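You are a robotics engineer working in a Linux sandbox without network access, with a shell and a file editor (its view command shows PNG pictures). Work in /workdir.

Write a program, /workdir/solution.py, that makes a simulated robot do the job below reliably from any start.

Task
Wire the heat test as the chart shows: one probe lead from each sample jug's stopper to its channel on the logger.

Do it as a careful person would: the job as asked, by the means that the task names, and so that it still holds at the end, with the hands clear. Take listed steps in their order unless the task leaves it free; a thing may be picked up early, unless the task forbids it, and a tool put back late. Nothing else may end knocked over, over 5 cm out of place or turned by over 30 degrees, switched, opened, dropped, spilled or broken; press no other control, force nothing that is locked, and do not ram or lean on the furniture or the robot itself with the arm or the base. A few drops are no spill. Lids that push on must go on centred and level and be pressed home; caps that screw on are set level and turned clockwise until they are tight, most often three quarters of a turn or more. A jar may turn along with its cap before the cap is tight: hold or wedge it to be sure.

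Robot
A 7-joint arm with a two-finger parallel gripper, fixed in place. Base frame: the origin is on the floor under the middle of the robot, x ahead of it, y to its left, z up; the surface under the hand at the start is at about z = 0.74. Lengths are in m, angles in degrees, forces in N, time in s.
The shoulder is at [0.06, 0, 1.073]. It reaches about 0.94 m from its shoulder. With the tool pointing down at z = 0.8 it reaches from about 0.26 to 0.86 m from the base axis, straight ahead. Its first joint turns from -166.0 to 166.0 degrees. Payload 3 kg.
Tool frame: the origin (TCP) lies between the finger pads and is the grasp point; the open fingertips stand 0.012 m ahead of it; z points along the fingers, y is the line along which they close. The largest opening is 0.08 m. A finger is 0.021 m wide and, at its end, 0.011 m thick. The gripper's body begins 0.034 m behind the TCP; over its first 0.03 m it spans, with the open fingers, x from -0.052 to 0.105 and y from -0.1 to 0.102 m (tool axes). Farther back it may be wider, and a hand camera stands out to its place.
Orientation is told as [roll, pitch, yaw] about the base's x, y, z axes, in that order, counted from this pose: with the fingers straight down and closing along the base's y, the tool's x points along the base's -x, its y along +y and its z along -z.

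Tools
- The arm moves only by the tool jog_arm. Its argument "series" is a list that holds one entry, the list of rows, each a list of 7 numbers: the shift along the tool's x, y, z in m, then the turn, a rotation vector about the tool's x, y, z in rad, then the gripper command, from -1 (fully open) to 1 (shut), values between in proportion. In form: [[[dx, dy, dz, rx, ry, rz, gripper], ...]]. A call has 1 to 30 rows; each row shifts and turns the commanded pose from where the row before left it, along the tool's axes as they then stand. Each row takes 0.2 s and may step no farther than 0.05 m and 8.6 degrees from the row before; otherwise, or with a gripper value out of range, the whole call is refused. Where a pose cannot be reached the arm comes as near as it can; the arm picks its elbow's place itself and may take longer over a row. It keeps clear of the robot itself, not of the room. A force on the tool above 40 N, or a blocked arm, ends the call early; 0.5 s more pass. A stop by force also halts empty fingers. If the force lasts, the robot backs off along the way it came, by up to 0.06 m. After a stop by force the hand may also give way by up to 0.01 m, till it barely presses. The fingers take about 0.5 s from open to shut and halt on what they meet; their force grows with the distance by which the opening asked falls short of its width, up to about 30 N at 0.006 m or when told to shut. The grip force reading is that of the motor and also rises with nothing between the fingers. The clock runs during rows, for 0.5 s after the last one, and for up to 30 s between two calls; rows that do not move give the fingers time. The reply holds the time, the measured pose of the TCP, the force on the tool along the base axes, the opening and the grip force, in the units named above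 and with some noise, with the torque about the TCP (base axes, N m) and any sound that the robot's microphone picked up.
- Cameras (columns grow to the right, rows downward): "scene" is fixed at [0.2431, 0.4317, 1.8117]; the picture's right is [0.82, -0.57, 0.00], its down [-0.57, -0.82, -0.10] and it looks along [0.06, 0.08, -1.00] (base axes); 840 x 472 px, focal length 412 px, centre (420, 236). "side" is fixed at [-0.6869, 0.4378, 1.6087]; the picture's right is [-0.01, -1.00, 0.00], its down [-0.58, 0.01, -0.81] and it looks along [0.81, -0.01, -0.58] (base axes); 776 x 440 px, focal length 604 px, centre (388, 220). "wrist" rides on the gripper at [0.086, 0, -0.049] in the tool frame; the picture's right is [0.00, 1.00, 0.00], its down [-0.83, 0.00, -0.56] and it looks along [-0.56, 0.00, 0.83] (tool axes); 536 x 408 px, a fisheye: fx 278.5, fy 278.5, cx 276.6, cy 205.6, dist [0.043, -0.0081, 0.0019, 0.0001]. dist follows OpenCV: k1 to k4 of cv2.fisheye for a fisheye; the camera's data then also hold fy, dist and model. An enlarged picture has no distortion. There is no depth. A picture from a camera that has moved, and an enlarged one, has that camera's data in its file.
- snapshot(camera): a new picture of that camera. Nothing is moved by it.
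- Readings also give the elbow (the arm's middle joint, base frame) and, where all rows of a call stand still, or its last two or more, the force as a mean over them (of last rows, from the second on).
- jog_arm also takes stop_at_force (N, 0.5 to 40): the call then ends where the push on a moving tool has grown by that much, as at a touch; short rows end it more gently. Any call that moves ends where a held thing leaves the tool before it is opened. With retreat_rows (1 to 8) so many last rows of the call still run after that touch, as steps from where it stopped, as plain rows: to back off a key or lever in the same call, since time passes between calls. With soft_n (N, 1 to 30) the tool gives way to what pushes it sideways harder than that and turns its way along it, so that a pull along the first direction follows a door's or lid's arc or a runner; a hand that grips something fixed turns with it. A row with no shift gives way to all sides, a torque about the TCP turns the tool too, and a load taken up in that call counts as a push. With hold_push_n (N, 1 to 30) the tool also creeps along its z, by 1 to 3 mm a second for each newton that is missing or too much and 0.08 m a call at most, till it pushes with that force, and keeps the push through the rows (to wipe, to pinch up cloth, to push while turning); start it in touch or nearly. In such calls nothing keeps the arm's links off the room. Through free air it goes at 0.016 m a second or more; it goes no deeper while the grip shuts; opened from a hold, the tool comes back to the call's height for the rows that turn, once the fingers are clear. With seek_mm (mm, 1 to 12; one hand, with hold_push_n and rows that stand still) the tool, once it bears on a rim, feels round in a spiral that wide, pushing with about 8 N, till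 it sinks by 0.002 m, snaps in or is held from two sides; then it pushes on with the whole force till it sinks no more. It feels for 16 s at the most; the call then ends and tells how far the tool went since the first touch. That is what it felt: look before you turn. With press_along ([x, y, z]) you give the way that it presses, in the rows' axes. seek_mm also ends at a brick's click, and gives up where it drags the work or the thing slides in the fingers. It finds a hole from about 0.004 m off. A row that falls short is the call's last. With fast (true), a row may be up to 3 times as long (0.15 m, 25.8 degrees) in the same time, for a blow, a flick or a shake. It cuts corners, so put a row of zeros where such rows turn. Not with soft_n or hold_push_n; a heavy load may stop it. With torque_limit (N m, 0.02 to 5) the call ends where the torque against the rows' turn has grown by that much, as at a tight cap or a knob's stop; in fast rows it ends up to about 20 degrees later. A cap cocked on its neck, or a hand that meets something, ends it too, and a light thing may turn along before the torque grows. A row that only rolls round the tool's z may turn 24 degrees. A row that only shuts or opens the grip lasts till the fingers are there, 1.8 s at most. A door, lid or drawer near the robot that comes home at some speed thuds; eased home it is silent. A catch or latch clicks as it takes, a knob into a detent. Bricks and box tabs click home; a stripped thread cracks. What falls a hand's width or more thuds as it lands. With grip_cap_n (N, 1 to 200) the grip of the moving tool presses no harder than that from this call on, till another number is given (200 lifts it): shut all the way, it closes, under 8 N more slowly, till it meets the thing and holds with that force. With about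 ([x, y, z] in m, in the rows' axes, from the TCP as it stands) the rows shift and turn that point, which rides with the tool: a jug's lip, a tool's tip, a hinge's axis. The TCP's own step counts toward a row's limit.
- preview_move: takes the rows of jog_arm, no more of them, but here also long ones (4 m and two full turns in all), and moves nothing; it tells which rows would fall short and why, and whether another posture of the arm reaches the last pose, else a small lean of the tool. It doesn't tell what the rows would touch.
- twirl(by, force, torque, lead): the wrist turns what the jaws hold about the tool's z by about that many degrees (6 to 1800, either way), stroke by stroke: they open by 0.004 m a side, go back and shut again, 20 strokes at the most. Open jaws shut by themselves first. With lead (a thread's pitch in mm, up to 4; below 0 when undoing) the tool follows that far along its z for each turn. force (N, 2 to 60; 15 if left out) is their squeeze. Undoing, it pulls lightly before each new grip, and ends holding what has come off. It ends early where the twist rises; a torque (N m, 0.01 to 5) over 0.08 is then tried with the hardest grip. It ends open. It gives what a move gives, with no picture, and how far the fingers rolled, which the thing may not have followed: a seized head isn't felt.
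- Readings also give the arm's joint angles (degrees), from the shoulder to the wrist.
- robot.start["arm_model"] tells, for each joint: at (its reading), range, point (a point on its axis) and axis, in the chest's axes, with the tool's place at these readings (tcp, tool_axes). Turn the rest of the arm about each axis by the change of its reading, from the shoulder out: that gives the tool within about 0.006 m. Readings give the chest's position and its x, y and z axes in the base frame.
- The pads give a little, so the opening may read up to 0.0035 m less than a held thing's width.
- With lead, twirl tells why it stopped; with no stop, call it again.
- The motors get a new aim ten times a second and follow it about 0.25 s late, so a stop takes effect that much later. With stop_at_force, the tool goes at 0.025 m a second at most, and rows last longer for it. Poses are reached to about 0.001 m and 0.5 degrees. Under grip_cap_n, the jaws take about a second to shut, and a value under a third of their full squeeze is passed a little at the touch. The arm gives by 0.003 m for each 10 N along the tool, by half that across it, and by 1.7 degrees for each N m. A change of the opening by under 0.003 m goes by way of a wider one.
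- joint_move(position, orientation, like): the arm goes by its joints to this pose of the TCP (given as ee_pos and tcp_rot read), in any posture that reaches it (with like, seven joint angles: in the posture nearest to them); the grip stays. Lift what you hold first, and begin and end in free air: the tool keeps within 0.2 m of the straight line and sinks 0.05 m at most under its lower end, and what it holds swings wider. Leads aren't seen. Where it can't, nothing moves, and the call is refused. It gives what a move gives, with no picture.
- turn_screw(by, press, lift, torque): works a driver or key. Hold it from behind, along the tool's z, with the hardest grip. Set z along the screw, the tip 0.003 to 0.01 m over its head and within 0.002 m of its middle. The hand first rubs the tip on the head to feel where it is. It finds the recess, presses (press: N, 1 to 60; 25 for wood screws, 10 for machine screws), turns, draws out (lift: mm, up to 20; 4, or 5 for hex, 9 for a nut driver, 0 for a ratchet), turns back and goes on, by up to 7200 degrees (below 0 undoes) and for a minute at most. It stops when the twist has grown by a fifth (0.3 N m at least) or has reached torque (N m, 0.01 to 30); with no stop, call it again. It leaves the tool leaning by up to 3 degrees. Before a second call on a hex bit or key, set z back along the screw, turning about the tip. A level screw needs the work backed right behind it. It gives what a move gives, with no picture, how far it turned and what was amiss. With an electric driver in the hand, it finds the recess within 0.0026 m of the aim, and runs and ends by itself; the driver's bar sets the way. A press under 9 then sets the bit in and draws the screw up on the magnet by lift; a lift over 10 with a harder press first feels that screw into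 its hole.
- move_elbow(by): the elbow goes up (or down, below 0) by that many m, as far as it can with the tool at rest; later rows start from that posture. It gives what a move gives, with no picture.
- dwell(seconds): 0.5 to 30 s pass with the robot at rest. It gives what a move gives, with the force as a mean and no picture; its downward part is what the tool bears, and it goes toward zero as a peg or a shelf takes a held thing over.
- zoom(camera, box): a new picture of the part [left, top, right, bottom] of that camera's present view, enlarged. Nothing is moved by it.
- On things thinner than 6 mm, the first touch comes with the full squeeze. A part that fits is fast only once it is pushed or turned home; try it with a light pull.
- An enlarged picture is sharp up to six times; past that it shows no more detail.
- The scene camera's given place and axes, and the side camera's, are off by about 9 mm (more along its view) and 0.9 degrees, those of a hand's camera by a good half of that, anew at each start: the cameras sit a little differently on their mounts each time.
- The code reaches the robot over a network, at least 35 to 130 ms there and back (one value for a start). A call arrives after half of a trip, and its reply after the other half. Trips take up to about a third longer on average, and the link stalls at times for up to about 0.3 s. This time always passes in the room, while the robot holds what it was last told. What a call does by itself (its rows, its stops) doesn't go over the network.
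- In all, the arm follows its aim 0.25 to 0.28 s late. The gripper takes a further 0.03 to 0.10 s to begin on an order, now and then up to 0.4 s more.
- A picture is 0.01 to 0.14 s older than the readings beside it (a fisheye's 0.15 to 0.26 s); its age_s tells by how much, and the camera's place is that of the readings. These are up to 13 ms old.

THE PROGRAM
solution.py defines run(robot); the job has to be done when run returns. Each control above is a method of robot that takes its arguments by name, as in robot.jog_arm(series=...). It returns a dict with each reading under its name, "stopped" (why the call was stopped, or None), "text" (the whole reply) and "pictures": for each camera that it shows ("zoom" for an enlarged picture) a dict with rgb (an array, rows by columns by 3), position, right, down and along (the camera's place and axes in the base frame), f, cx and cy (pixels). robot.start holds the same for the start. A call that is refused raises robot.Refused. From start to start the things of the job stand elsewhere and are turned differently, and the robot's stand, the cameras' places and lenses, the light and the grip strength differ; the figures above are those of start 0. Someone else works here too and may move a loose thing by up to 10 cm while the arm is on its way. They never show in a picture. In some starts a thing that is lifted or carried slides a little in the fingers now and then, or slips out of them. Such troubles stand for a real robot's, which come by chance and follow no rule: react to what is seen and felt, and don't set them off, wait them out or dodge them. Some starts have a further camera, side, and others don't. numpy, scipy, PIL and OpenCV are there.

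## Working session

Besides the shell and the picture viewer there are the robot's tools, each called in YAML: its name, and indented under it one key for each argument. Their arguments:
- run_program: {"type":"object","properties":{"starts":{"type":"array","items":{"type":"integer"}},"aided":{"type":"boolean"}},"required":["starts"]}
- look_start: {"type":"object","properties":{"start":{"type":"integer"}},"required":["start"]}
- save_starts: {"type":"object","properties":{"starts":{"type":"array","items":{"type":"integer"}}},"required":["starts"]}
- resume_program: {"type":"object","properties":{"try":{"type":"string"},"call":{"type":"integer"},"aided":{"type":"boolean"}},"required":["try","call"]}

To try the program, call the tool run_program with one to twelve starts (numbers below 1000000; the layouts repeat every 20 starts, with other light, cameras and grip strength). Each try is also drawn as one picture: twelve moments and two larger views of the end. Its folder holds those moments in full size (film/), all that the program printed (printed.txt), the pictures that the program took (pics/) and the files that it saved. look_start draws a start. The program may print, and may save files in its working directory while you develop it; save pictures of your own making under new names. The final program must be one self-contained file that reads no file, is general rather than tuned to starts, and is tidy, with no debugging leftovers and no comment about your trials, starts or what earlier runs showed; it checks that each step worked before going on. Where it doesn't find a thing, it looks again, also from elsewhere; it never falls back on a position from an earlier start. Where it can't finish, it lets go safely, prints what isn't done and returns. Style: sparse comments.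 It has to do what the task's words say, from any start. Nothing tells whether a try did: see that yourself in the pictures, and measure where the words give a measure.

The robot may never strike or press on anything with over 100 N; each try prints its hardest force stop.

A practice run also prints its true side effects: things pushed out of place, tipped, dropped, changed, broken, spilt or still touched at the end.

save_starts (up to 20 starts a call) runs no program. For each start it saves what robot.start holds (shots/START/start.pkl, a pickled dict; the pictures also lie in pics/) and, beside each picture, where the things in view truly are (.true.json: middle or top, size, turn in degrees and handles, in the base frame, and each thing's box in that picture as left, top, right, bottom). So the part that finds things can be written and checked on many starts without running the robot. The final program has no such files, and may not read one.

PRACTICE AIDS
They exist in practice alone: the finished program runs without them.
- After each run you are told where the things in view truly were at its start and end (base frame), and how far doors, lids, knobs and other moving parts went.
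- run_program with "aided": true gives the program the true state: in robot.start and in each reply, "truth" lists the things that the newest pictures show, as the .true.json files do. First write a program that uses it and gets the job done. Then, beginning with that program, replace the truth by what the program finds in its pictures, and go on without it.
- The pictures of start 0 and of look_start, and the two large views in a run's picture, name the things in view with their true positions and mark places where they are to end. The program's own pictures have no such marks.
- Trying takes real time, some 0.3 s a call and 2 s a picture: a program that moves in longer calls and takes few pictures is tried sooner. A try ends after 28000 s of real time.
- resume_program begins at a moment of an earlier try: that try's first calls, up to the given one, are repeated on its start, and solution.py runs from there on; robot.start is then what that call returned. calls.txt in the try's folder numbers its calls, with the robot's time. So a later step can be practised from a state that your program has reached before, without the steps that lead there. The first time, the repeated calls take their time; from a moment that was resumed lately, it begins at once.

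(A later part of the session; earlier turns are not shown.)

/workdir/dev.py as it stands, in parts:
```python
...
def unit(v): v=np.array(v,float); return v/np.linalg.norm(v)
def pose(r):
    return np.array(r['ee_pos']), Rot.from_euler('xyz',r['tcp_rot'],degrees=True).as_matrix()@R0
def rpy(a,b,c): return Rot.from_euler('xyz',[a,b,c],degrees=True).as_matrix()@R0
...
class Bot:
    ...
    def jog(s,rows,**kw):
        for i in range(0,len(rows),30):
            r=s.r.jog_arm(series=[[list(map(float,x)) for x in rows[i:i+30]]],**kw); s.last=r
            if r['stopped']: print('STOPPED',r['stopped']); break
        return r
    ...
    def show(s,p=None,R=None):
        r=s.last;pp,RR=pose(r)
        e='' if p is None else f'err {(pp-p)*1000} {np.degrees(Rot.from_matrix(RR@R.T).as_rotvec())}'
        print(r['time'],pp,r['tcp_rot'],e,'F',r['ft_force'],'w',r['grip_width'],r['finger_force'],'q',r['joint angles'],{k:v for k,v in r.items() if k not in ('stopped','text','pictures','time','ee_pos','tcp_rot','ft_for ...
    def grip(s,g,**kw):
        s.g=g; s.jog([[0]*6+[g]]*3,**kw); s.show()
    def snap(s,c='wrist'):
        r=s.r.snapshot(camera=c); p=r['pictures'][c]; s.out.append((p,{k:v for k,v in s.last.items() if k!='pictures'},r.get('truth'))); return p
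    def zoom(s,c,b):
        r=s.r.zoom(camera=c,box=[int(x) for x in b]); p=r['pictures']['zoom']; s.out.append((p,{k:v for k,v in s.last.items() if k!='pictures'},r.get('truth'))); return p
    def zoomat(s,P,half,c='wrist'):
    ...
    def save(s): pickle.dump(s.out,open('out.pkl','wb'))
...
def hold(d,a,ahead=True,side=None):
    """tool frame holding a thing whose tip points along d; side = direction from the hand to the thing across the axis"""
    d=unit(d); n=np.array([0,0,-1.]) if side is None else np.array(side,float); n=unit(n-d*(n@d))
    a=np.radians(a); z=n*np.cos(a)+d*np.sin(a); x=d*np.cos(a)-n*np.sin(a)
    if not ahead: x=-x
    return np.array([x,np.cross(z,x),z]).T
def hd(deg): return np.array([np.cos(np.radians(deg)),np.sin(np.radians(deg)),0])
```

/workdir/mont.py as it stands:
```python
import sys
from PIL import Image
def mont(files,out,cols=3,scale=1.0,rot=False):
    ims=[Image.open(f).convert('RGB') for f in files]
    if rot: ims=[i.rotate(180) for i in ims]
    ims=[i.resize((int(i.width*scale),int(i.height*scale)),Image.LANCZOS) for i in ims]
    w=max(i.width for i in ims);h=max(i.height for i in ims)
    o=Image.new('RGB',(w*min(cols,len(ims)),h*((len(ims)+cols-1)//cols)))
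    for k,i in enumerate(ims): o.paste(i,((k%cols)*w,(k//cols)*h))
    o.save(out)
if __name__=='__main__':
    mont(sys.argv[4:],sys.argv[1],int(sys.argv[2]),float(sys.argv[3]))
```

```bash
cd /workdir; cat >> dev.py <<'EOF'
class Bot2(Bot):
    def __init__(s,robot):
        Bot.__init__(s,robot); s.cmd=pose(s.last)
    def rows(s,p,R,v=.04,w=.14):
        p0,Ra=s.cmd; p=np.array(p)
        rv=Rot.from_matrix(Ra.T@R).as_rotvec()
        n=int(max(np.linalg.norm(p-p0)/v,np.linalg.norm(rv)/w))+1
        rows=[];Rc=Ra
        for i in range(n):
            rows.append(list(Rc.T@(p-p0)/n)+list(rv/n)+[s.g]); Rc=Rc@Rot.from_rotvec(rv/n).as_matrix()
        return rows
    def go(s,p,R=None,v=.04,w=.14,**kw):
        R=s.cmd[1] if R is None else R
        r=s.jog(s.rows(p,R,v,w),**kw)
        s.cmd=(np.array(p),R)
        s.show(p,R)
        ex=[l for l in r['text'].split('\n') if l.split(':')[0] not in r]
        if ex: print('   TEXT',ex)
        if r['stopped'] or np.linalg.norm(pose(r)[0]-p)>.005: s.cmd=pose(r)
        return r
    def dwell(s,t=.5): s.last=s.r.dwell(seconds=t); s.show()
EOF
cat > solution.py <<'EOF'
import sys; sys.path.insert(0,'/workdir')
from dev import *
def run(robot):
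    b=Bot2(robot)
    Z=np.array([0,0,1.])
    b.go([.33,.40,1.05],rpy(0,0,45))
    c=np.array([.239,.486,.746]);d=hd(-41)
    b.go([.24,.49,1.0],hold(d,0))
    R=hold(d,45); g=c+d*(.011-.0185)
    b.g=-.0+.1
    b.go(g+Z*.08,R)
    b.dwell();b.snap()
    b.go(g+Z*.02,R)
    b.snap()
    b.go(g+Z*.005,R,v=.002,stop_at_force=3)
    b.dwell()
    b.go(b.cmd[0]+Z*.001)
    b.dwell()
    b.zoomat(g,80)
    b.grip(1)
    b.zoomat(g,80)
    b.zoomat(g,50,'side')
    b.go(b.cmd[0]+Z*.06,v=.02)
    b.dwell()
    b.zoomat(pose(b.last)[0]+d*.01,60)
    S=np.array([.41,.5518,.7763]);V=hd(45)
    R=hold(V,45)
    b.go(S-V*.07+Z*.04,R,v=.02,w=.1)
    b.go(S-V*(.0325+.006)+Z*.009,R,v=.02,w=.1)
    b.dwell()
    b.zoomat(pose(b.last)[0]+V*.02,60)
    b.snap();b.snap('side');b.snap('scene')
    b.zoomat(S,40,'side')
    b.save()
EOF
```

```text
(no output)
```

run_program:
  starts: [0]

```text
start 0: the program ran to its end; ended at 25 s after 26 calls; force stops 0; side effects: probe lead1 jack is still touched; picture: runs/005_start0/film.png
truly, at the start (base frame, m): probe lead middle [0.082, 0.586, 0.743]; temperature probe middle [0.221, 0.435, 0.746], turned 49.0 degrees; jack plug middle [0.239, 0.486, 0.746], turned 49.0 degrees; probe lead middle [0.07, 0.678, 0.743]; temperature probe middle [0.236, 0.57, 0.746], turned 51.0 degrees; jack plug middle [0.251, 0.622, 0.746], turned 76.0 degrees; probe lead middle [0.432, 0.225, 0.743]; temperature probe middle [0.255, 0.34, 0.746], turned 52.0 degrees; jack plug middle [0.313, 0.36, 0.746], turned 44.0 degrees; probe lead middle [0.481, 0.247, 0.743]; temperature probe middle [0.378, 0.426, 0.746], turned -157.0 degrees; jack plug middle [0.433, 0.424, 0.746], turned -157.0 degrees; sample jug middle [0.711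, 0.349, 0.862], turned -129.0 degrees; sample jug middle [0.594, 0.459, 0.862], turned -135.0 degrees
truly, at the end (base frame, m): probe lead middle [0.163, 0.564, 0.747]; temperature probe middle [0.221, 0.435, 0.746], turned 50.0 degrees; jack plug middle [0.388, 0.529, 0.774], turned 136.0 degrees; probe lead middle [0.07, 0.678, 0.743]; temperature probe middle [0.236, 0.569, 0.746], turned 51.0 degrees; jack plug middle [0.251, 0.622, 0.746], turned 154.0 degrees; probe lead middle [0.432, 0.225, 0.743]; temperature probe middle [0.255, 0.34, 0.746], turned 52.0 degrees; jack plug middle [0.313, 0.36, 0.746], turned 44.0 degrees; probe lead middle [0.481, 0.247, 0.743]; temperature probe middle [0.378, 0.426, 0.746], turned -157.0 degrees; jack plug middle [0.433, 0.424, 0.746], turned -157.0 degrees; sample jug middle [0.342, 0.71, 0.862], turned -135.0 degrees; sample jug middle [0.594, 0.459, 0.862], turned -135.0 degrees; sample jug middle [0.206, 0.804, 0.862], turned -138.0 degrees; sample jug middle [0.711, 0.349, 0.862], turned -129.0 degrees
  ] [ 0.1064 -0.0932 -0.2586] F [0.1, -0.3, 0.2] w 0.0356 0.0 q [67.0, 33.7, 16.1, 112.3, -47.1, 73.6, -26.0] {}
8.1 [0.2332 0.491  0.8261] [-0.1, 44.9, 138.7]  F [1.1, -0.8, -0.5] w 0.0356 0.1 q [67.0, 33.6, 16.1, 112.5, -47.1, 73.5, -26.0] {'mean force': [0.04, -0.3, -0.06]}
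9.2 [0.2329 0.4918 0.7654] [-0.1, 45.0, 138.7] err [-0.4397  0.8796 -0.6   ] [ 0.0532 -0.0465 -0.2293] F [-0.3, 0.6, 1.0] w 0.0356 0.1 q [68.1, 41.5, 14.6, 109.5, -49.9, 70.3, -22.3] {}
STOPPED stopped in row 8: the force on the tool changed by as much as was asked; the commanded pose now lies on the row's line, as far along as the tool got
11.4 [0.2331 0.4917 0.756 ] [0.0, 45.0, 138.8] err [-0.2397  0.7796  5.    ] [-0.  -0.  -0.2] F [-1.4, 0.2, 1.2] w 0.0357 0.2 q [68.1, 42.8, 14.3, 108.9, -50.4, 69.7, -21.9] {'stopped in row 8': "the force on the tool changed by as much as was asked; the commanded pose now lies on the row's line, as far along as the tool got"}
12.5 [0.2333 0.4917 0.756 ] [0.0, 45.0, 138.7]  F [0.5, -0.2, -0.7] w 0.0356 0.0 q [68.1, 42.7, 14.3, 108.9, -50.4, 69.7, -21.9] {'mean force': [-0.24, 0.18, 0.01]}
13.2 [0.2334 0.4915 0.7571] [-0.1, 44.9, 138.7] err [ 0.3 -0.2  0.1] [ 0.1191  0.0285 -0.0294] F [-0.5, 0.6, -0.2] w 0.0356 0.1 q [68.1, 42.6, 14.3, 109.0, -50.3, 69.7, -21.9] {}
14.3 [0.2334 0.4914 0.7569] [0.0, 45.0, 138.7]  F [-0.2, 0.8, 0.6] w 0.0356 0.0 q [68.1, 42.6, 14.3, 109.0, -50.3, 69.7, -21.9] {'mean force': [-0.14, -0.31, 0.04]}
15.8 [0.2334 0.4914 0.7569] [0.0, 45.0, 138.8]  F [-0.3, 0.1, -0.6] w 0.011 29.6 q [68.1, 42.6, 14.3, 109.0, -50.4, 69.7, -21.9] {'mean force': [-0.01, -0.11, 0.15]}
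17.1 [0.2326 0.4903 0.8164] [0.0, 44.9, 138.8] err [-0.5 -1.4 -0.6] [0.0659 0.0752 0.    ] F [-0.3, 0.0, -0.6] w 0.011 29.7 q [66.9, 34.8, 16.2, 112.2, -47.6, 73.0, -25.3] {}
18.1 [0.2326 0.4907 0.8164] [0.0, 45.0, 138.8]  F [0.0, 0.5, 0.3] w 0.011 30.3 q [66.9, 34.8, 16.2, 112.2, -47.7, 73.0, -25.3] {'mean force': [-0.08, -0.14, -0.1]}
22.0 [0.3608 0.501  0.8155] [-0.1, 45.1, -134.8] err [ 0.2975 -1.3025 -0.8   ] [ 0.1207 -0.0205  0.2708] F [0.0, -0.1, 0.1] w 0.011 29.3 q [47.9, 29.1, 9.4, 121.8, -144.8, 19.0, -29.2] {}
23.2 [0.3832 0.5242 0.7849] [-0.2, 45.1, -134.9] err [ 0.4236 -0.3764 -0.4   ] [0.1706 0.0294 0.2415] F [0.0, 0.6, -0.1] w 0.011 29.8 q [47.5, 36.9, 9.3, 114.0, -145.2, 19.0, -30.3] {}
24.2 [0.383 0.524 0.785] [-0.1, 45.1, -134.9]  F [0.0, 0.0, -0.2] w 0.011 29.5 q [47.5, 36.9, 9.2, 114.0, -145.2, 19.0, -30.3] {'mean force': [0.0, -0.15, -0.34]}
```

```bash
cd /workdir; head -4 runs/005_start0/printed.txt | cut -c1-250; P=runs/005_start0/pics; ls $P/*.png | tr '\n' ' '; python3 - <<'EOF'
from mont import mont
import glob
f=sorted(glob.glob('runs/005_start0/pics/*.png'))[3:]
mont([x for x in f if 'side' not in x and 'scene' not in x][:4]+[f[5],f[6]],'v/a.png',3)
mont([f[4],f[8],f[9],f[10]],'v/b.png',2)
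EOF
```

```text
2.3 [0.3305 0.4002 1.0505] [0.1, 0.1, 45.2] err [0.5 0.2 0.5] [-0.0002  0.1414  0.1999] F [0.1, -0.1, -0.8] w 0.0801 0.1 q [36.8, -10.1, 18.5, 132.7, 4.0, 57.0, 7.7] {}
5.3 [0.2398 0.4901 1.    ] [0.1, 0.1, 139.2] err [-0.2  0.1  0. ] [-0.1411 -0.0101  0.1999] F [-0.6, 0.4, 0.6] w 0.0801 0.1 q [46.5, 0.7, 23.4, 128.9, -0.4, 50.6, -69.0] {}
7.1 [0.2334 0.4913 0.8262] [-0.2, 45.0, 138.6] err [0.0603 0.3796 0.2   ] [ 0.1064 -0.0932 -0.2586] F [0.1, -0.3, 0.2] w 0.0356 0.0 q [67.0, 33.7, 16.1, 112.3, -47.1, 73.6, -26.0] {}
8.1 [0.2332 0.491  0.8261] [-0.1, 44.9, 138.7]  F [1.1, -0.8, -0.5] w 0.0356 0.1 q [67.0, 33.6, 16.1, 112.5, -47.1, 73.5, -26.0] {'mean force': [0.04, -0.3, -0.06]}
runs/005_start0/pics/000_scene.png runs/005_start0/pics/000_side.png runs/005_start0/pics/000_wrist.png runs/005_start0/pics/006_wrist.png runs/005_start0/pics/008_wrist.png runs/005_start0/pics/014_zoom.png runs/005_start0/pics/016_zoom.png runs/005_start0/pics/017_zoom.png runs/005_start0/pics/021_zoom.png runs/005_start0/pics/026_zoom.png runs/005_start0/pics/027_wrist.png runs/005_start0/pics/028_side.png runs/005_start0/pics/029_scene.png runs/005_start0/pics/030_zoom.png 
```

View /workdir/v/a.png

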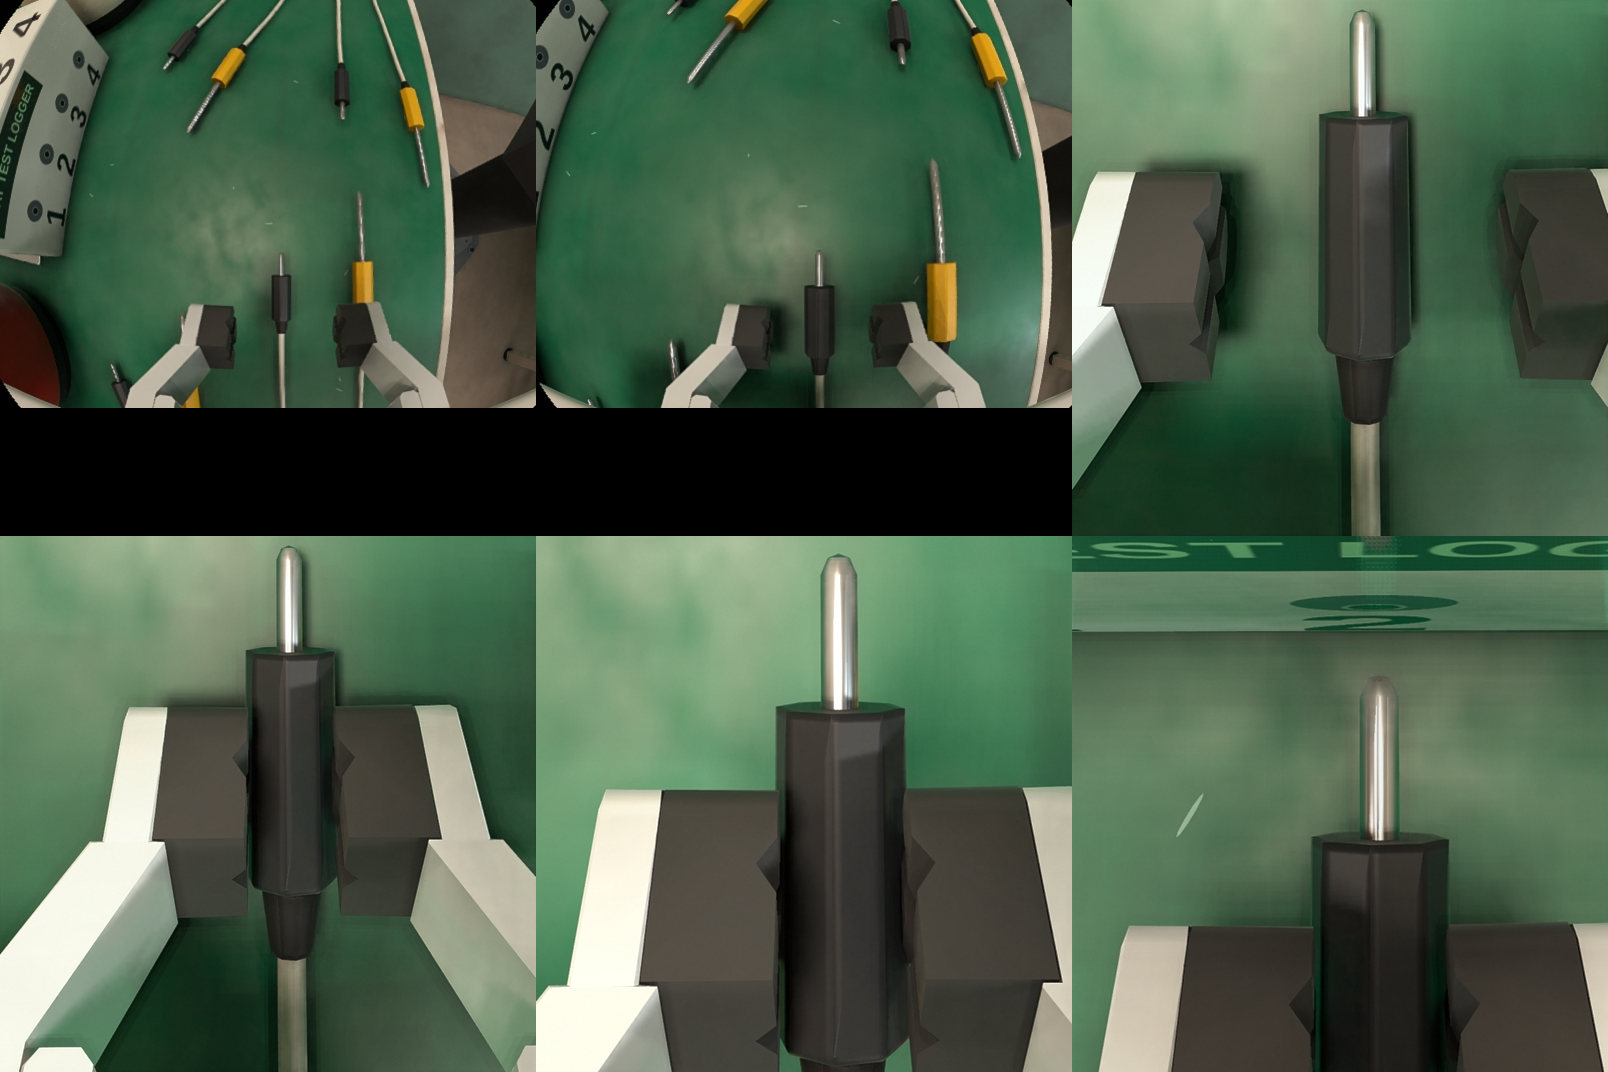

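View /workdir/v/b.png

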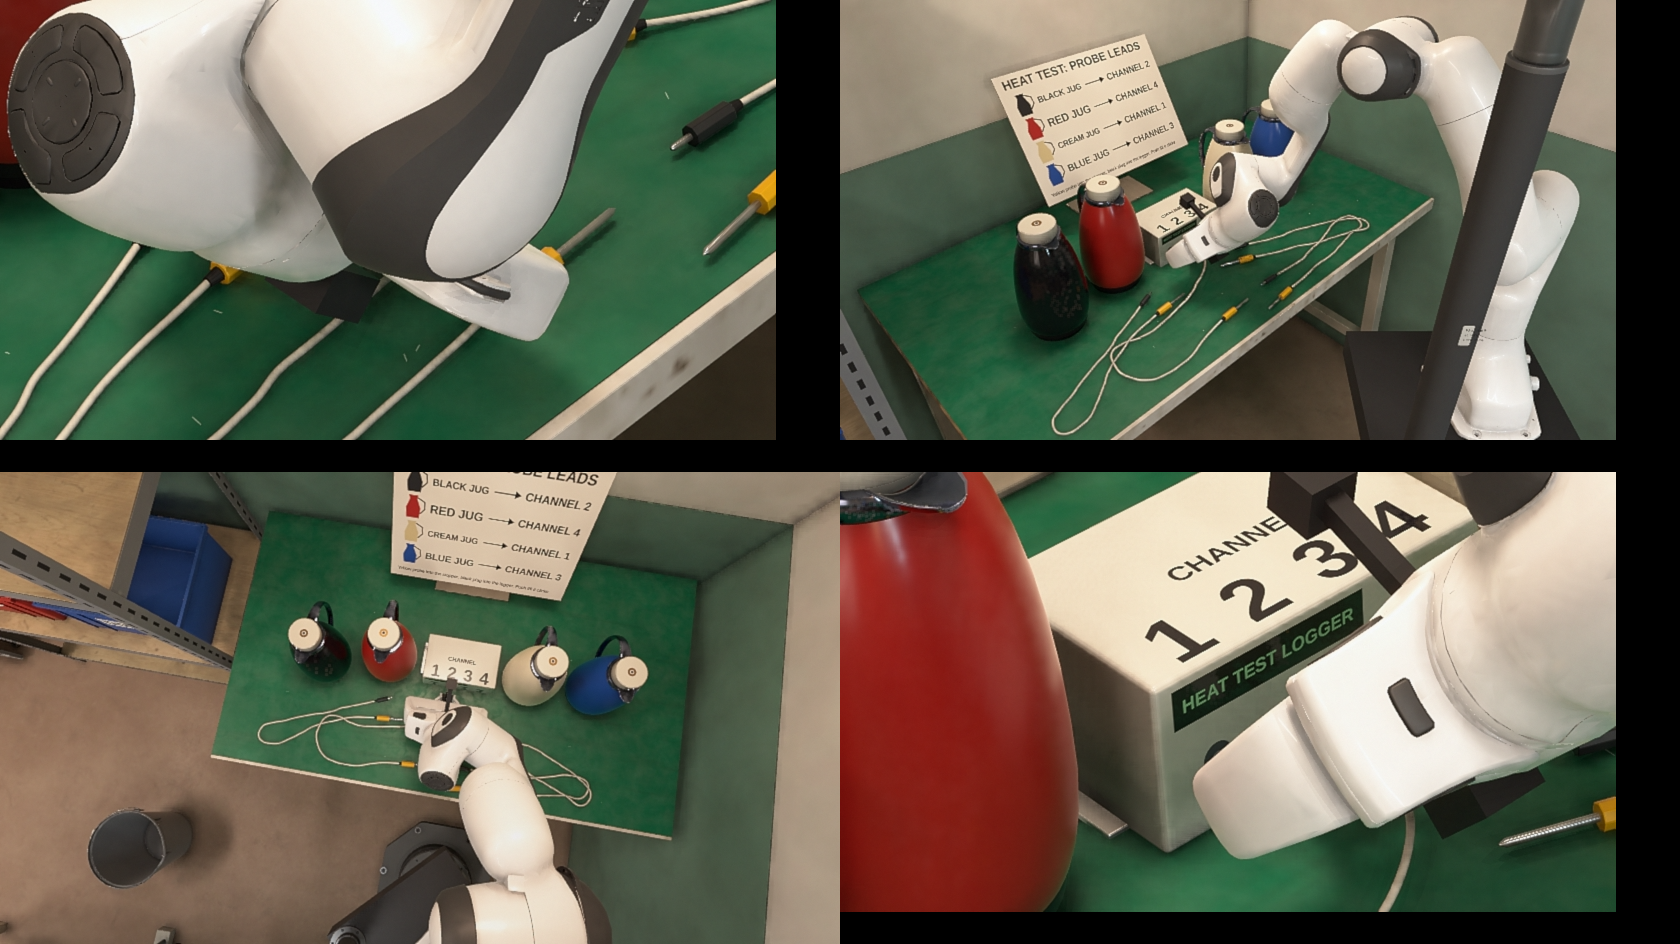

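```bash
cd /workdir; cat > solution.py <<'EOF'
import sys; sys.path.insert(0,'/workdir')
from dev import *
def run(robot):
    b=Bot2(robot); b.g=1
    Z=np.array([0,0,1.])
    S=np.array([.41,.5518,.7763]);V=hd(45);U=hd(-45)
    R=hold(V,45)
    def info():
        p=pose(b.last)[0]-S; r=b.last
        f=np.array(r.get('mean force',r['ft_force']))
        print('## u v z',np.array([p@U,p@V,p[2]])*1000,'F',np.array([f@U,f@V,f[2]]),r['moment'],[l for l in r['text'].split('\n') if 'sound' in l or 'hear' in l])
    b.show=lambda *a:None
    for du,dz in [(0,.005),(.003,0),(0.002,0),(0,.002),(0,-.002),(0,0)]:
        p=S+Z*(.0109+dz)+U*du
        b.go(p-V*.037,R); b.dwell(); print('offset',du,dz); info()
        b.go(p-V*.027,R,v=.001,stop_at_force=4); info(); b.dwell(); info()
        b.zoomat(pose(b.last)[0]+V*.025,50)
        if (du,dz)!=(0,0): b.go(p-V*.037,R)
    for i in range(14):
        b.go(b.cmd[0]+V*.001,R); b.dwell(); info()
        if b.last['mean force']@V<-25: break
    b.zoomat(pose(b.last)[0]+V*.025,50)
    b.save()
EOF
```

```text
(no output)
```

resume_program:
  try: "005_start0"
  call: 22

```text
start 0: the program ran to its end; ended at 87 s after 71 calls; force stops 0; side effects: probe lead1 jack is still touched; picture: runs/006_start0/film.png
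truly, at the start (base frame, m): probe lead middle [0.082, 0.586, 0.743]; temperature probe middle [0.221, 0.435, 0.746], turned 49.0 degrees; jack plug middle [0.239, 0.486, 0.746], turned 49.0 degrees; probe lead middle [0.07, 0.678, 0.743]; temperature probe middle [0.236, 0.57, 0.746], turned 51.0 degrees; jack plug middle [0.251, 0.622, 0.746], turned 76.0 degrees; probe lead middle [0.432, 0.225, 0.743]; temperature probe middle [0.255, 0.34, 0.746], turned 52.0 degrees; jack plug middle [0.313, 0.36, 0.746], turned 44.0 degrees; probe lead middle [0.481, 0.247, 0.743]; temperature probe middle [0.378, 0.426, 0.746], turned -157.0 degrees; jack plug middle [0.433, 0.424, 0.746], turned -157.0 degrees; sample jug middle [0.711, 0.349, 0.862], turned -129.0 degrees; sample jug middle [0.594, 0.459, 0.862], turned -135.0 degrees
truly, at the end (base frame, m): probe lead middle [0.167, 0.567, 0.748]; temperature probe middle [0.221, 0.434, 0.747], turned 51.0 degrees; jack plug middle [0.401, 0.543, 0.776], turned 133.0 degrees; probe lead middle [0.07, 0.678, 0.743]; temperature probe middle [0.237, 0.569, 0.746], turned 50.0 degrees; jack plug middle [0.251, 0.622, 0.746], turned 160.0 degrees; probe lead middle [0.432, 0.225, 0.743]; temperature probe middle [0.255, 0.34, 0.746], turned 52.0 degrees; jack plug middle [0.313, 0.36, 0.746], turned 44.0 degrees; probe lead middle [0.481, 0.247, 0.743]; temperature probe middle [0.378, 0.426, 0.746], turned -157.0 degrees; jack plug middle [0.433, 0.424, 0.746], turned -157.0 degrees; sample jug middle [0.342, 0.71, 0.862], turned -135.0 degrees; sample jug middle [0.594, 0.459, 0.862], turned -135.0 degrees; sample jug middle [0.206, 0.804, 0.862], turned -138.0 degrees; sample jug middle [0.711, 0.349, 0.862],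 turned -129.0 degrees
[-0.05, 0.01, 0.01] []
STOPPED stopped in row 9: the force on the tool changed by as much as was asked; the commanded pose now lies on the row's line, as far along as the tool got
## u v z [  1.6971 -32.9512  13.3   ] F [ 0.1414 -0.9899  0.6   ] [0.01, 0.01, 0.0] []
## u v z [  1.6971 -32.9512  13.3   ] F [-0.1697 -0.6364 -0.17  ] [-0.01, -0.01, -0.03] []
offset 0 -0.002
## u v z [ -0.1414 -36.3453   9.7   ] F [-0.     -0.3394  0.11  ] [0.01, -0.01, -0.02] []
STOPPED stopped in row 9: the force on the tool changed by as much as was asked; the commanded pose now lies on the row's line, as far along as the tool got
## u v z [  0.2828 -31.9612   9.5   ] F [-0.3536 -0.495   0.6   ] [0.01, 0.0, -0.03] []
## u v z [  0.2121 -32.0319   9.5   ] F [-0.4525 -0.3394  0.83  ] [0.03, -0.01, 0.02] []
offset 0 0
## u v z [  0.2121 -36.8403  10.8   ] F [-0.099   0.2263 -0.21  ] [0.02, 0.0, -0.05] []
STOPPED stopped in row 10: the force on the tool changed by as much as was asked; the commanded pose now lies on the row's line, as far along as the tool got
## u v z [ -0.495  -31.7491  10.4   ] F [ 0.3536 -1.6263 -0.1   ] [0.0, -0.01, -0.04] []
## u v z [ -0.495  -31.7491  10.4   ] F [ 0.5657 -1.0465  0.34  ] [-0.03, -0.03, -0.06] []
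## u v z [  0.1414 -30.6884  10.5   ] F [ 2.3829 -1.1384  0.45  ] [-0.01, -0.03, -0.09] []
## u v z [  0.2121 -30.052   10.6   ] F [ 1.4354 -1.5486  0.07  ] [-0.04, 0.0, -0.09] []
## u v z [  0.2828 -28.7085  10.6   ] F [ 1.4637 -2.5668 -0.08  ] [-0.05, -0.01, -0.06] []
## u v z [  0.2828 -28.7085  10.6   ] F [ 1.9092 -2.6446 -0.2   ] [-0.04, 0.01, -0.08] []
## u v z [  0.0707 -27.365   10.6   ] F [ 1.6193 -2.4395  0.08  ] [-0.03, 0.0, -0.06] []
## u v z [  0.2121 -26.2337  10.5   ] F [ 1.69   -2.4819  0.06  ] [-0.05, 0.02, -0.07] []
## u v z [  0.2121 -25.3851  10.7   ] F [ 1.6334 -3.1749  0.12  ] [-0.07, 0.01, -0.09] []
## u v z [  0.2121 -25.1023  10.8   ] F [ 1.8102 -4.4406  0.11  ] [-0.02, 0.02, -0.07] []
## u v z [  0.2121 -24.1123  10.7   ] F [ 2.1991 -5.7205  0.02  ] [-0.03, 0.03, -0.07] []
## u v z [  0.2121 -23.8295  10.7   ] F [ 2.7365 -7.0216  0.9   ] [-0.04, 0.03, -0.09] []
## u v z [  0.1414 -23.7588  10.7   ] F [ 2.8921 -7.9974  0.55  ] [-0.03, -0.01, -0.09] []
## u v z [  0.2121 -23.1224  10.8   ] F [ 3.2385 -8.952   0.89  ] [-0.08, 0.01, -0.12] []
## u v z [  0.1414 -22.7688  10.8   ] F [  3.8113 -10.3591   1.09  ] [-0.07, 0.03, -0.11] []
## u v z [  0.1414 -20.5061  10.7   ] F [ 2.0577 -8.0681  0.07  ] [-0.06, -0.01, -0.08] []
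```

```bash
cd /workdir; grep -v STOP runs/006_start0/printed.txt | head -22| cut -c1-250; python3 - <<'EOF'
from mont import mont
import glob
f=sorted(glob.glob('runs/006_start0/pics/*zoom.png'))
mont(f[-7:],'v/a.png',4,.75)
EOF
```

```text
offset 0 0.005
## u v z [ -0.3536 -36.6988  15.9   ] F [-0.1061 -0.0495 -0.03  ] [0.0, 0.0, 0.03] []
## u v z [  0.1414 -32.9512  16.    ] F [-0.1414 -0.7071  0.1   ] [-0.02, 0.02, 0.02] []
## u v z [  0.1414 -32.9512  15.9   ] F [-0.099  -0.4525  0.12  ] [-0.01, 0.01, 0.02] []
offset 0.003 0
## u v z [  2.687  -36.2039  11.1   ] F [-0.0707 -0.2546 -0.32  ] [0.02, -0.01, -0.01] []
## u v z [  2.687  -32.9512  10.8   ] F [-0.1414 -1.5556 -0.7   ] [-0.02, -0.02, -0.02] []
## u v z [  2.687  -32.9512  10.8   ] F [-0.2475 -1.0677 -0.31  ] [0.01, 0.0, -0.03] []
offset 0.002 0
## u v z [  2.6163 -36.5574  10.7   ] F [-0.0424 -0.198  -0.01  ] [0.0, 0.01, 0.01] []
## u v z [  0.2828 -28.4257  10.6   ] F [-2.3335 -0.2121 -0.4   ] [0.0, 0.04, 0.05] []
## u v z [  0.2828 -28.4257  10.6   ] F [-2.3971 -0.7707 -0.21  ] [0.03, 0.03, 0.07] []
offset 0 0.002
## u v z [  1.9092 -37.1231  13.5   ] F [ 0.1697  0.0141 -0.01  ] [-0.05, 0.01, 0.01] []
## u v z [  1.6971 -32.9512  13.3   ] F [ 0.1414 -0.9899  0.6   ] [0.01, 0.01, 0.0] []
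## u v z [  1.6971 -32.9512  13.3   ] F [-0.1697 -0.6364 -0.17  ] [-0.01, -0.01, -0.03] []
offset 0 -0.002
## u v z [ -0.1414 -36.3453   9.7   ] F [-0.     -0.3394  0.11  ] [0.01, -0.01, -0.02] []
## u v z [  0.2828 -31.9612   9.5   ] F [-0.3536 -0.495   0.6   ] [0.01, 0.0, -0.03] []
## u v z [  0.2121 -32.0319   9.5   ] F [-0.4525 -0.3394  0.83  ] [0.03, -0.01, 0.02] []
offset 0 0
## u v z [  0.2121 -36.8403  10.8   ] F [-0.099   0.2263 -0.21  ] [0.02, 0.0, -0.05] []
```

View /workdir/v/a.png

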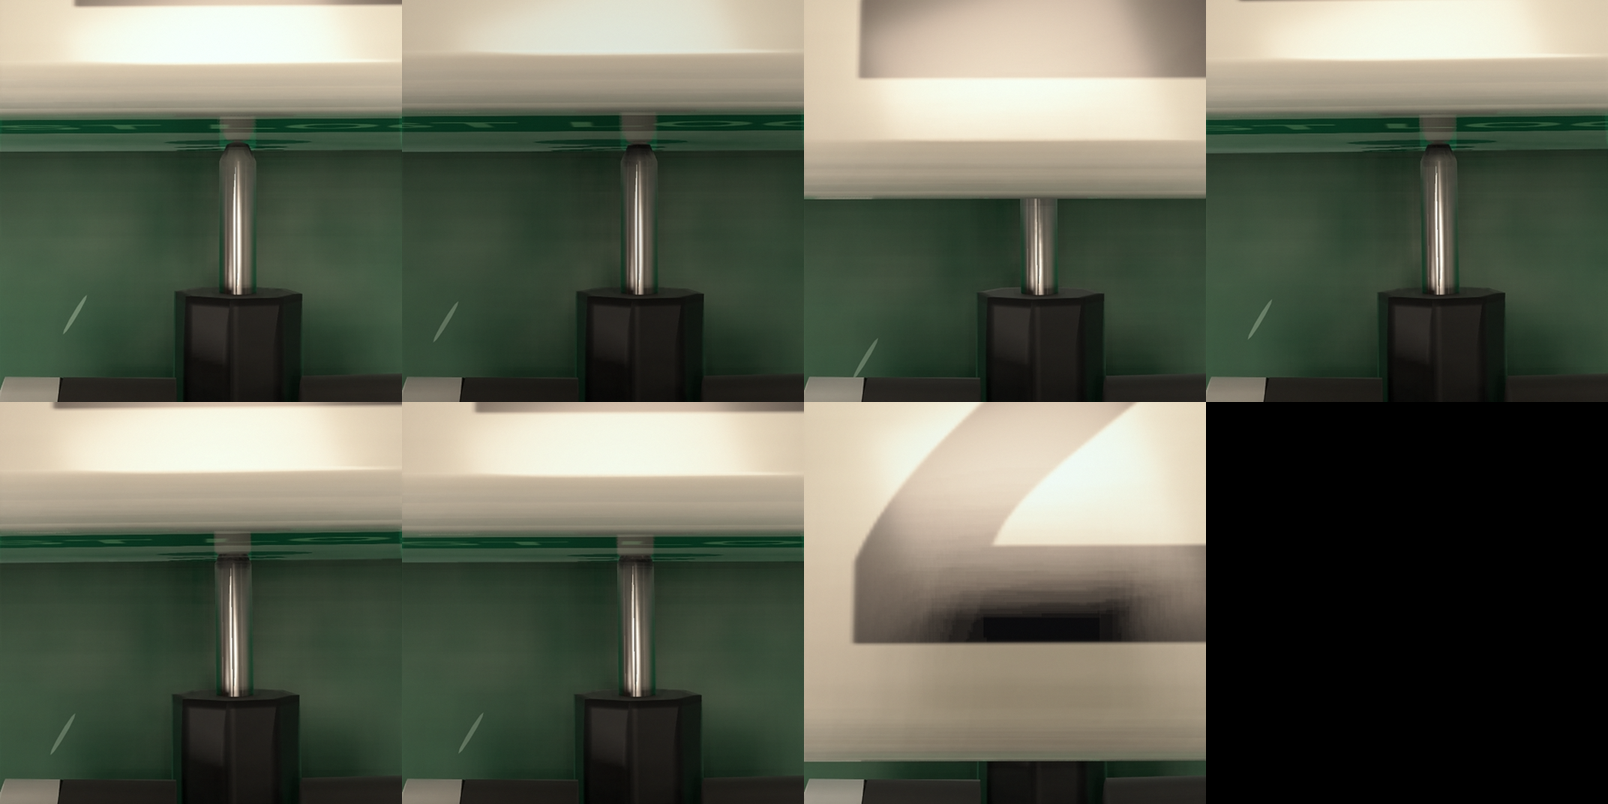

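```bash
cd /workdir; tail -3 runs/006_start0/calls.txt; cat > solution.py <<'EOF'
import sys; sys.path.insert(0,'/workdir')
from dev import *
def run(robot):
    b=Bot2(robot); b.g=1
    Z=np.array([0,0,1.])
    S=np.array([.41,.5518,.7763]);V=hd(45);U=hd(-45)
    R=hold(V,45)
    def info():
        p=pose(b.last)[0]-S; r=b.last
        f=np.array(r.get('mean force',r['ft_force']))
        print('## u v z',np.array([p@U,p@V,p[2]])*1000,'F',np.array([f@U,f@V,f[2]]),r['moment'],[l for l in r['text'].split('\n')[11:] if 'chest' not in l])
    sh=b.show
    b.show=lambda *a:None
    for i in range(8):
        b.go(b.cmd[0]+V*.001,R); info(); b.dwell(); info()
        if b.last['mean force']@V<-20: break
    b.go(b.cmd[0]-V*.012,R,v=.001,stop_at_force=22); info(); b.dwell(); info()
    b.go(b.cmd[0]+V*.012,R,v=.001,stop_at_force=18); info(); b.dwell(); info()
    b.show=sh
    b.grip(.4)
    b.go(b.cmd[0]-R[:,2]*.05,v=.02)
    b.snap()
    b.go(b.cmd[0]+Z*.12,v=.02)
    b.snap('scene')
    c=np.array([.221,.434,.7465]);d=hd(-41)
    R=hold(d,45); g=c+d*(-.001-.02)
    b.g=.2
    b.go(g+Z*.15,R)
    b.go(g+Z*.05,R);b.dwell();b.snap()
    b.go(g+Z*.016,R)
    b.go(g+Z*.005,R,v=.002,stop_at_force=3)
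    b.go(b.cmd[0]+Z*.0007)
    b.grip(1)
    b.zoomat(g+d*.02,110)
    b.go(b.cmd[0]+Z*.1,v=.02)
    b.zoomat(pose(b.last)[0]+d*.02,110)
    J=np.array([.206,.804,.984])-hd(42)*.0185
    b.go([.2,.6,1.05],hold(unit(d-Z),45,side=hd(-20)),v=.03)
    b.snap('scene')
    R=hold(-Z,45,side=hd(75))
    b.go([.15,.66,1.09],R,v=.03)
    b.go(J+Z*.08-hd(75)*.01,R,v=.03)
    b.dwell()
    b.snap();b.zoomat(J+Z*.035,120)
    b.snap('scene');b.snap('side');b.zoomat(J+Z*.05,70,'side')
    b.save()
EOF
```

```text
91 87.1 s dwell
92 87.2 s snapshot
93 87.2 s zoom
```

resume_program:
  try: "006_start0"
  call: 70

```text
start 0: the program ran to its end; ended at 118 s after 50 calls; force stops 0; side effects: probe lead1 probe is still touched; probe lead1 is still touched; picture: runs/007_start0/film.png
truly, at the start (base frame, m): probe lead middle [0.082, 0.586, 0.743]; temperature probe middle [0.221, 0.435, 0.746], turned 49.0 degrees; jack plug middle [0.239, 0.486, 0.746], turned 49.0 degrees; probe lead middle [0.07, 0.678, 0.743]; temperature probe middle [0.236, 0.57, 0.746], turned 51.0 degrees; jack plug middle [0.251, 0.622, 0.746], turned 76.0 degrees; probe lead middle [0.432, 0.225, 0.743]; temperature probe middle [0.255, 0.34, 0.746], turned 52.0 degrees; jack plug middle [0.313, 0.36, 0.746], turned 44.0 degrees; probe lead middle [0.481, 0.247, 0.743]; temperature probe middle [0.378, 0.426, 0.746], turned -157.0 degrees; jack plug middle [0.433, 0.424, 0.746], turned -157.0 degrees; sample jug middle [0.711, 0.349, 0.862], turned -129.0 degrees; sample jug middle [0.594, 0.459, 0.862], turned -135.0 degrees
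truly, at the end (base frame, m): probe lead middle [0.219, 0.673, 0.872]; temperature probe middle [0.192, 0.79, 1.043], turned -95.0 degrees; jack plug middle [0.402, 0.543, 0.776], turned 135.0 degrees; probe lead middle [0.07, 0.675, 0.742]; temperature probe middle [0.246, 0.577, 0.749], turned -166.0 degrees; jack plug middle [0.251, 0.622, 0.746], turned 160.0 degrees; probe lead middle [0.432, 0.225, 0.743]; temperature probe middle [0.255, 0.34, 0.746], turned 52.0 degrees; jack plug middle [0.313, 0.36, 0.746], turned 44.0 degrees; probe lead middle [0.481, 0.247, 0.743]; temperature probe middle [0.378, 0.426, 0.746], turned -157.0 degrees; jack plug middle [0.433, 0.424, 0.746], turned -157.0 degrees; sample jug middle [0.206, 0.804, 0.862], turned -138.0 degrees; sample jug middle [0.342, 0.71, 0.862], turned -135.0 degrees
 0.9, 0.3] w 0.0246 0.1 q [52.5, 15.3, 1.0, 123.2, -118.2, 7.0, -56.0] {}
98.7 [0.2047 0.4484 0.8957] [-0.5, 44.9, 138.8] err [-0.4511  0.6228 -0.8   ] [ 0.3324 -0.1573  0.1532] F [-0.1, 0.1, 1.2] w 0.0314 0.1 q [74.0, 18.3, 11.1, 124.0, -40.2, 73.8, -29.2] {}
99.9 [0.2057 0.4483 0.7951] [-0.4, 45.2, 138.7] err [ 0.5489  0.5228 -1.4   ] [ 0.081  -0.3364 -0.0167] F [0.4, 1.0, 0.3] w 0.0314 0.0 q [74.2, 31.5, 9.8, 121.3, -45.3, 66.7, -21.6] {}
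101.0 [0.2058 0.4479 0.7953] [-0.3, 45.1, 138.8]  F [0.0, 0.2, 0.1] w 0.0314 0.0 q [74.1, 31.4, 9.8, 121.5, -45.3, 66.6, -21.7] {'mean force': [-0.19, -0.29, 0.25]}
101.8 [0.2058 0.4483 0.7603] [-0.3, 45.2, 138.7] err [ 0.6489  0.5228 -2.2   ] [ 0.0278 -0.2899 -0.0875] F [0.1, -1.1, -0.4] w 0.0314 0.1 q [74.5, 36.4, 9.1, 119.4, -47.0, 64.6, -19.3] {}
STOPPED stopped in row 5: the force on the tool changed by as much as was asked; the commanded pose now lies on the row's line, as far along as the tool got
103.4 [0.2058 0.4481 0.7561] [-0.3, 45.1, 138.8] err [0.6489 0.3228 4.6   ] [ 0.094  -0.2147  0.0123] F [0.4, -0.2, -0.4] w 0.0314 0.1 q [74.4, 37.0, 9.0, 119.2, -47.3, 64.2, -19.1] {'stopped in row 5': "the force on the tool changed by as much as was asked; the commanded pose now lies on the row's line, as far along as the tool got"}
104.2 [0.2059 0.448  0.7561] [-0.3, 45.1, 138.8] err [ 0.1 -0.1 -0.7] [0. 0. 0.] F [0.2, 0.0, 0.6] w 0.0314 0.2 q [74.4, 37.0, 9.0, 119.2, -47.3, 64.2, -19.1] {}
105.5 [0.206  0.4478 0.7569] [-0.3, 45.1, 138.8]  F [0.1, 0.6, 0.7] w 0.0117 30.3 q [74.4, 36.9, 9.0, 119.3, -47.3, 64.3, -19.1] {'mean force': [-0.03, -0.15, 0.07]}
107.2 [0.206  0.4482 0.8567] [-0.2, 45.1, 138.8] err [ 0.2  0.1 -0.1] [-0.0531  0.0465 -0.0708] F [0.4, 0.1, 0.1] w 0.0117 30.1 q [72.6, 23.4, 12.0, 123.3, -42.5, 71.3, -26.1] {}
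112.0 [0.2    0.6007 1.0508] [-80.5, -69.9, 60.1] err [0.  0.7 0.8] [-0.1655 -0.1733  0.2826] F [0.2, 1.3, 0.8] w 0.0117 30.0 q [98.1, 36.8, -1.6, 89.0, -69.4, 109.6, 110.2] {}
115.2 [0.1495 0.6612 1.0904] [0.2, -45.1, 75.1] err [-0.5  1.2  0.4] [0.1331 0.1107 0.2415] F [-0.1, 0.9, -0.2] w 0.0117 30.0 q [69.6, 7.5, 9.2, 123.2, -37.6, 5.3, 39.2] {}
116.8 [0.189  0.7819 1.064 ] [0.2, -45.1, 75.0] err [-0.6636 -0.0618  0.    ] [0.1332 0.1106 0.1415] F [0.1, -1.9, -0.7] w 0.0117 30.0 q [68.7, 29.9, 11.7, 95.2, -33.5, 12.0, 31.4] {}
117.9 [0.1892 0.7818 1.0637] [0.1, -45.0, 75.1]  F [0.7, -0.2, -0.2] w 0.0117 30.0 q [68.7, 29.9, 11.6, 95.2, -33.5, 12.0, 31.5] {'mean force': [-0.32, 0.08, -0.02]}
```

```bash
cd /workdir; grep -v STOP runs/007_start0/printed.txt | head -16| cut -c1-250; ls runs/007_start0/pics/*.png | tr '\n' ' '; python3 - <<'EOF'
from mont import mont
import glob
f=sorted(glob.glob('runs/007_start0/pics/*.png'))[-11:]
mont([f[0],f[2],f[3],f[4],f[6],f[7]],'v/a.png',3)
mont([f[1],f[5],f[8],f[9],f[10]],'v/b.png',2)
EOF
```

```text
## u v z [  0.0707 -25.2437  10.3   ] F [ 4.1012 -4.8083  0.5   ] [-0.01, 0.01, -0.11] []
## u v z [  0.0707 -25.2437  10.3   ] F [ 2.9204 -4.179   0.84  ] [-0.04, -0.02, -0.1] []
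## u v z [  0.2828 -24.4659  10.3   ] F [ 2.4749 -5.1619  1.4   ] [-0.03, 0.03, -0.11] []
## u v z [  0.2121 -24.5366  10.3   ] F [ 2.7719 -5.6286  1.06  ] [-0.04, -0.01, -0.12] []
## u v z [  0.2121 -24.2538  10.3   ] F [ 4.2426 -5.9397  1.8   ] [-0.03, -0.04, -0.08] []
## u v z [  0.2121 -24.2538  10.3   ] F [ 2.9274 -6.2367  1.15  ] [-0.07, 0.0, -0.1] []
## u v z [ -0.1414 -23.6174  10.4   ] F [ 3.182  -6.4347  1.8   ] [-0.07, -0.04, -0.12] []
## u v z [ -0.1414 -23.6174  10.4   ] F [ 3.6911 -7.7923  1.54  ] [0.0, 0.01, -0.09] []
## u v z [ -0.1414 -23.3345  10.4   ] F [ 3.3941 -9.4752  2.    ] [-0.08, 0.02, -0.12] []
## u v z [ -0.1414 -23.3345  10.4   ] F [ 3.7689 -8.8742  1.5   ] [-0.04, -0.01, -0.12] []
## u v z [ -0.0707 -22.981   10.4   ] F [  4.3134 -10.9602   1.4   ] [-0.04, 0.03, -0.15] []
## u v z [ -0.0707 -22.981   10.4   ] F [  3.9669 -10.147    1.55  ] [-0.05, 0.0, -0.15] []
## u v z [ -0.     -21.0718  10.3   ] F [ 3.1113 -7.6368  0.6   ] [-0.09, 0.04, -0.09] []
## u v z [ -0.     -21.0718  10.3   ] F [ 2.2062 -8.061   0.9   ] [-0.05, 0.0, -0.09] []
## u v z [ -0.0707 -19.8697  10.4   ] F [ 3.8891 -8.1317  1.    ] [-0.12, 0.0, -0.12] ['heard: snap']
## u v z [ -0.0707 -19.8697  10.4   ] F [ 3.3517 -7.8913  0.88  ] [-0.09, 0.04, -0.1] []
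runs/007_start0/pics/111_wrist.png runs/007_start0/pics/114_scene.png runs/007_start0/pics/119_wrist.png runs/007_start0/pics/124_wrist.png runs/007_start0/pics/125_zoom.png runs/007_start0/pics/128_wrist.png runs/007_start0/pics/129_zoom.png runs/007_start0/pics/131_scene.png runs/007_start0/pics/135_wrist.png runs/007_start0/pics/137_wrist.png runs/007_start0/pics/138_zoom.png runs/007_start0/pics/139_scene.png runs/007_start0/pics/140_side.png runs/007_start0/pics/141_side.png runs/007_start0/pics/142_zoom.png 
```

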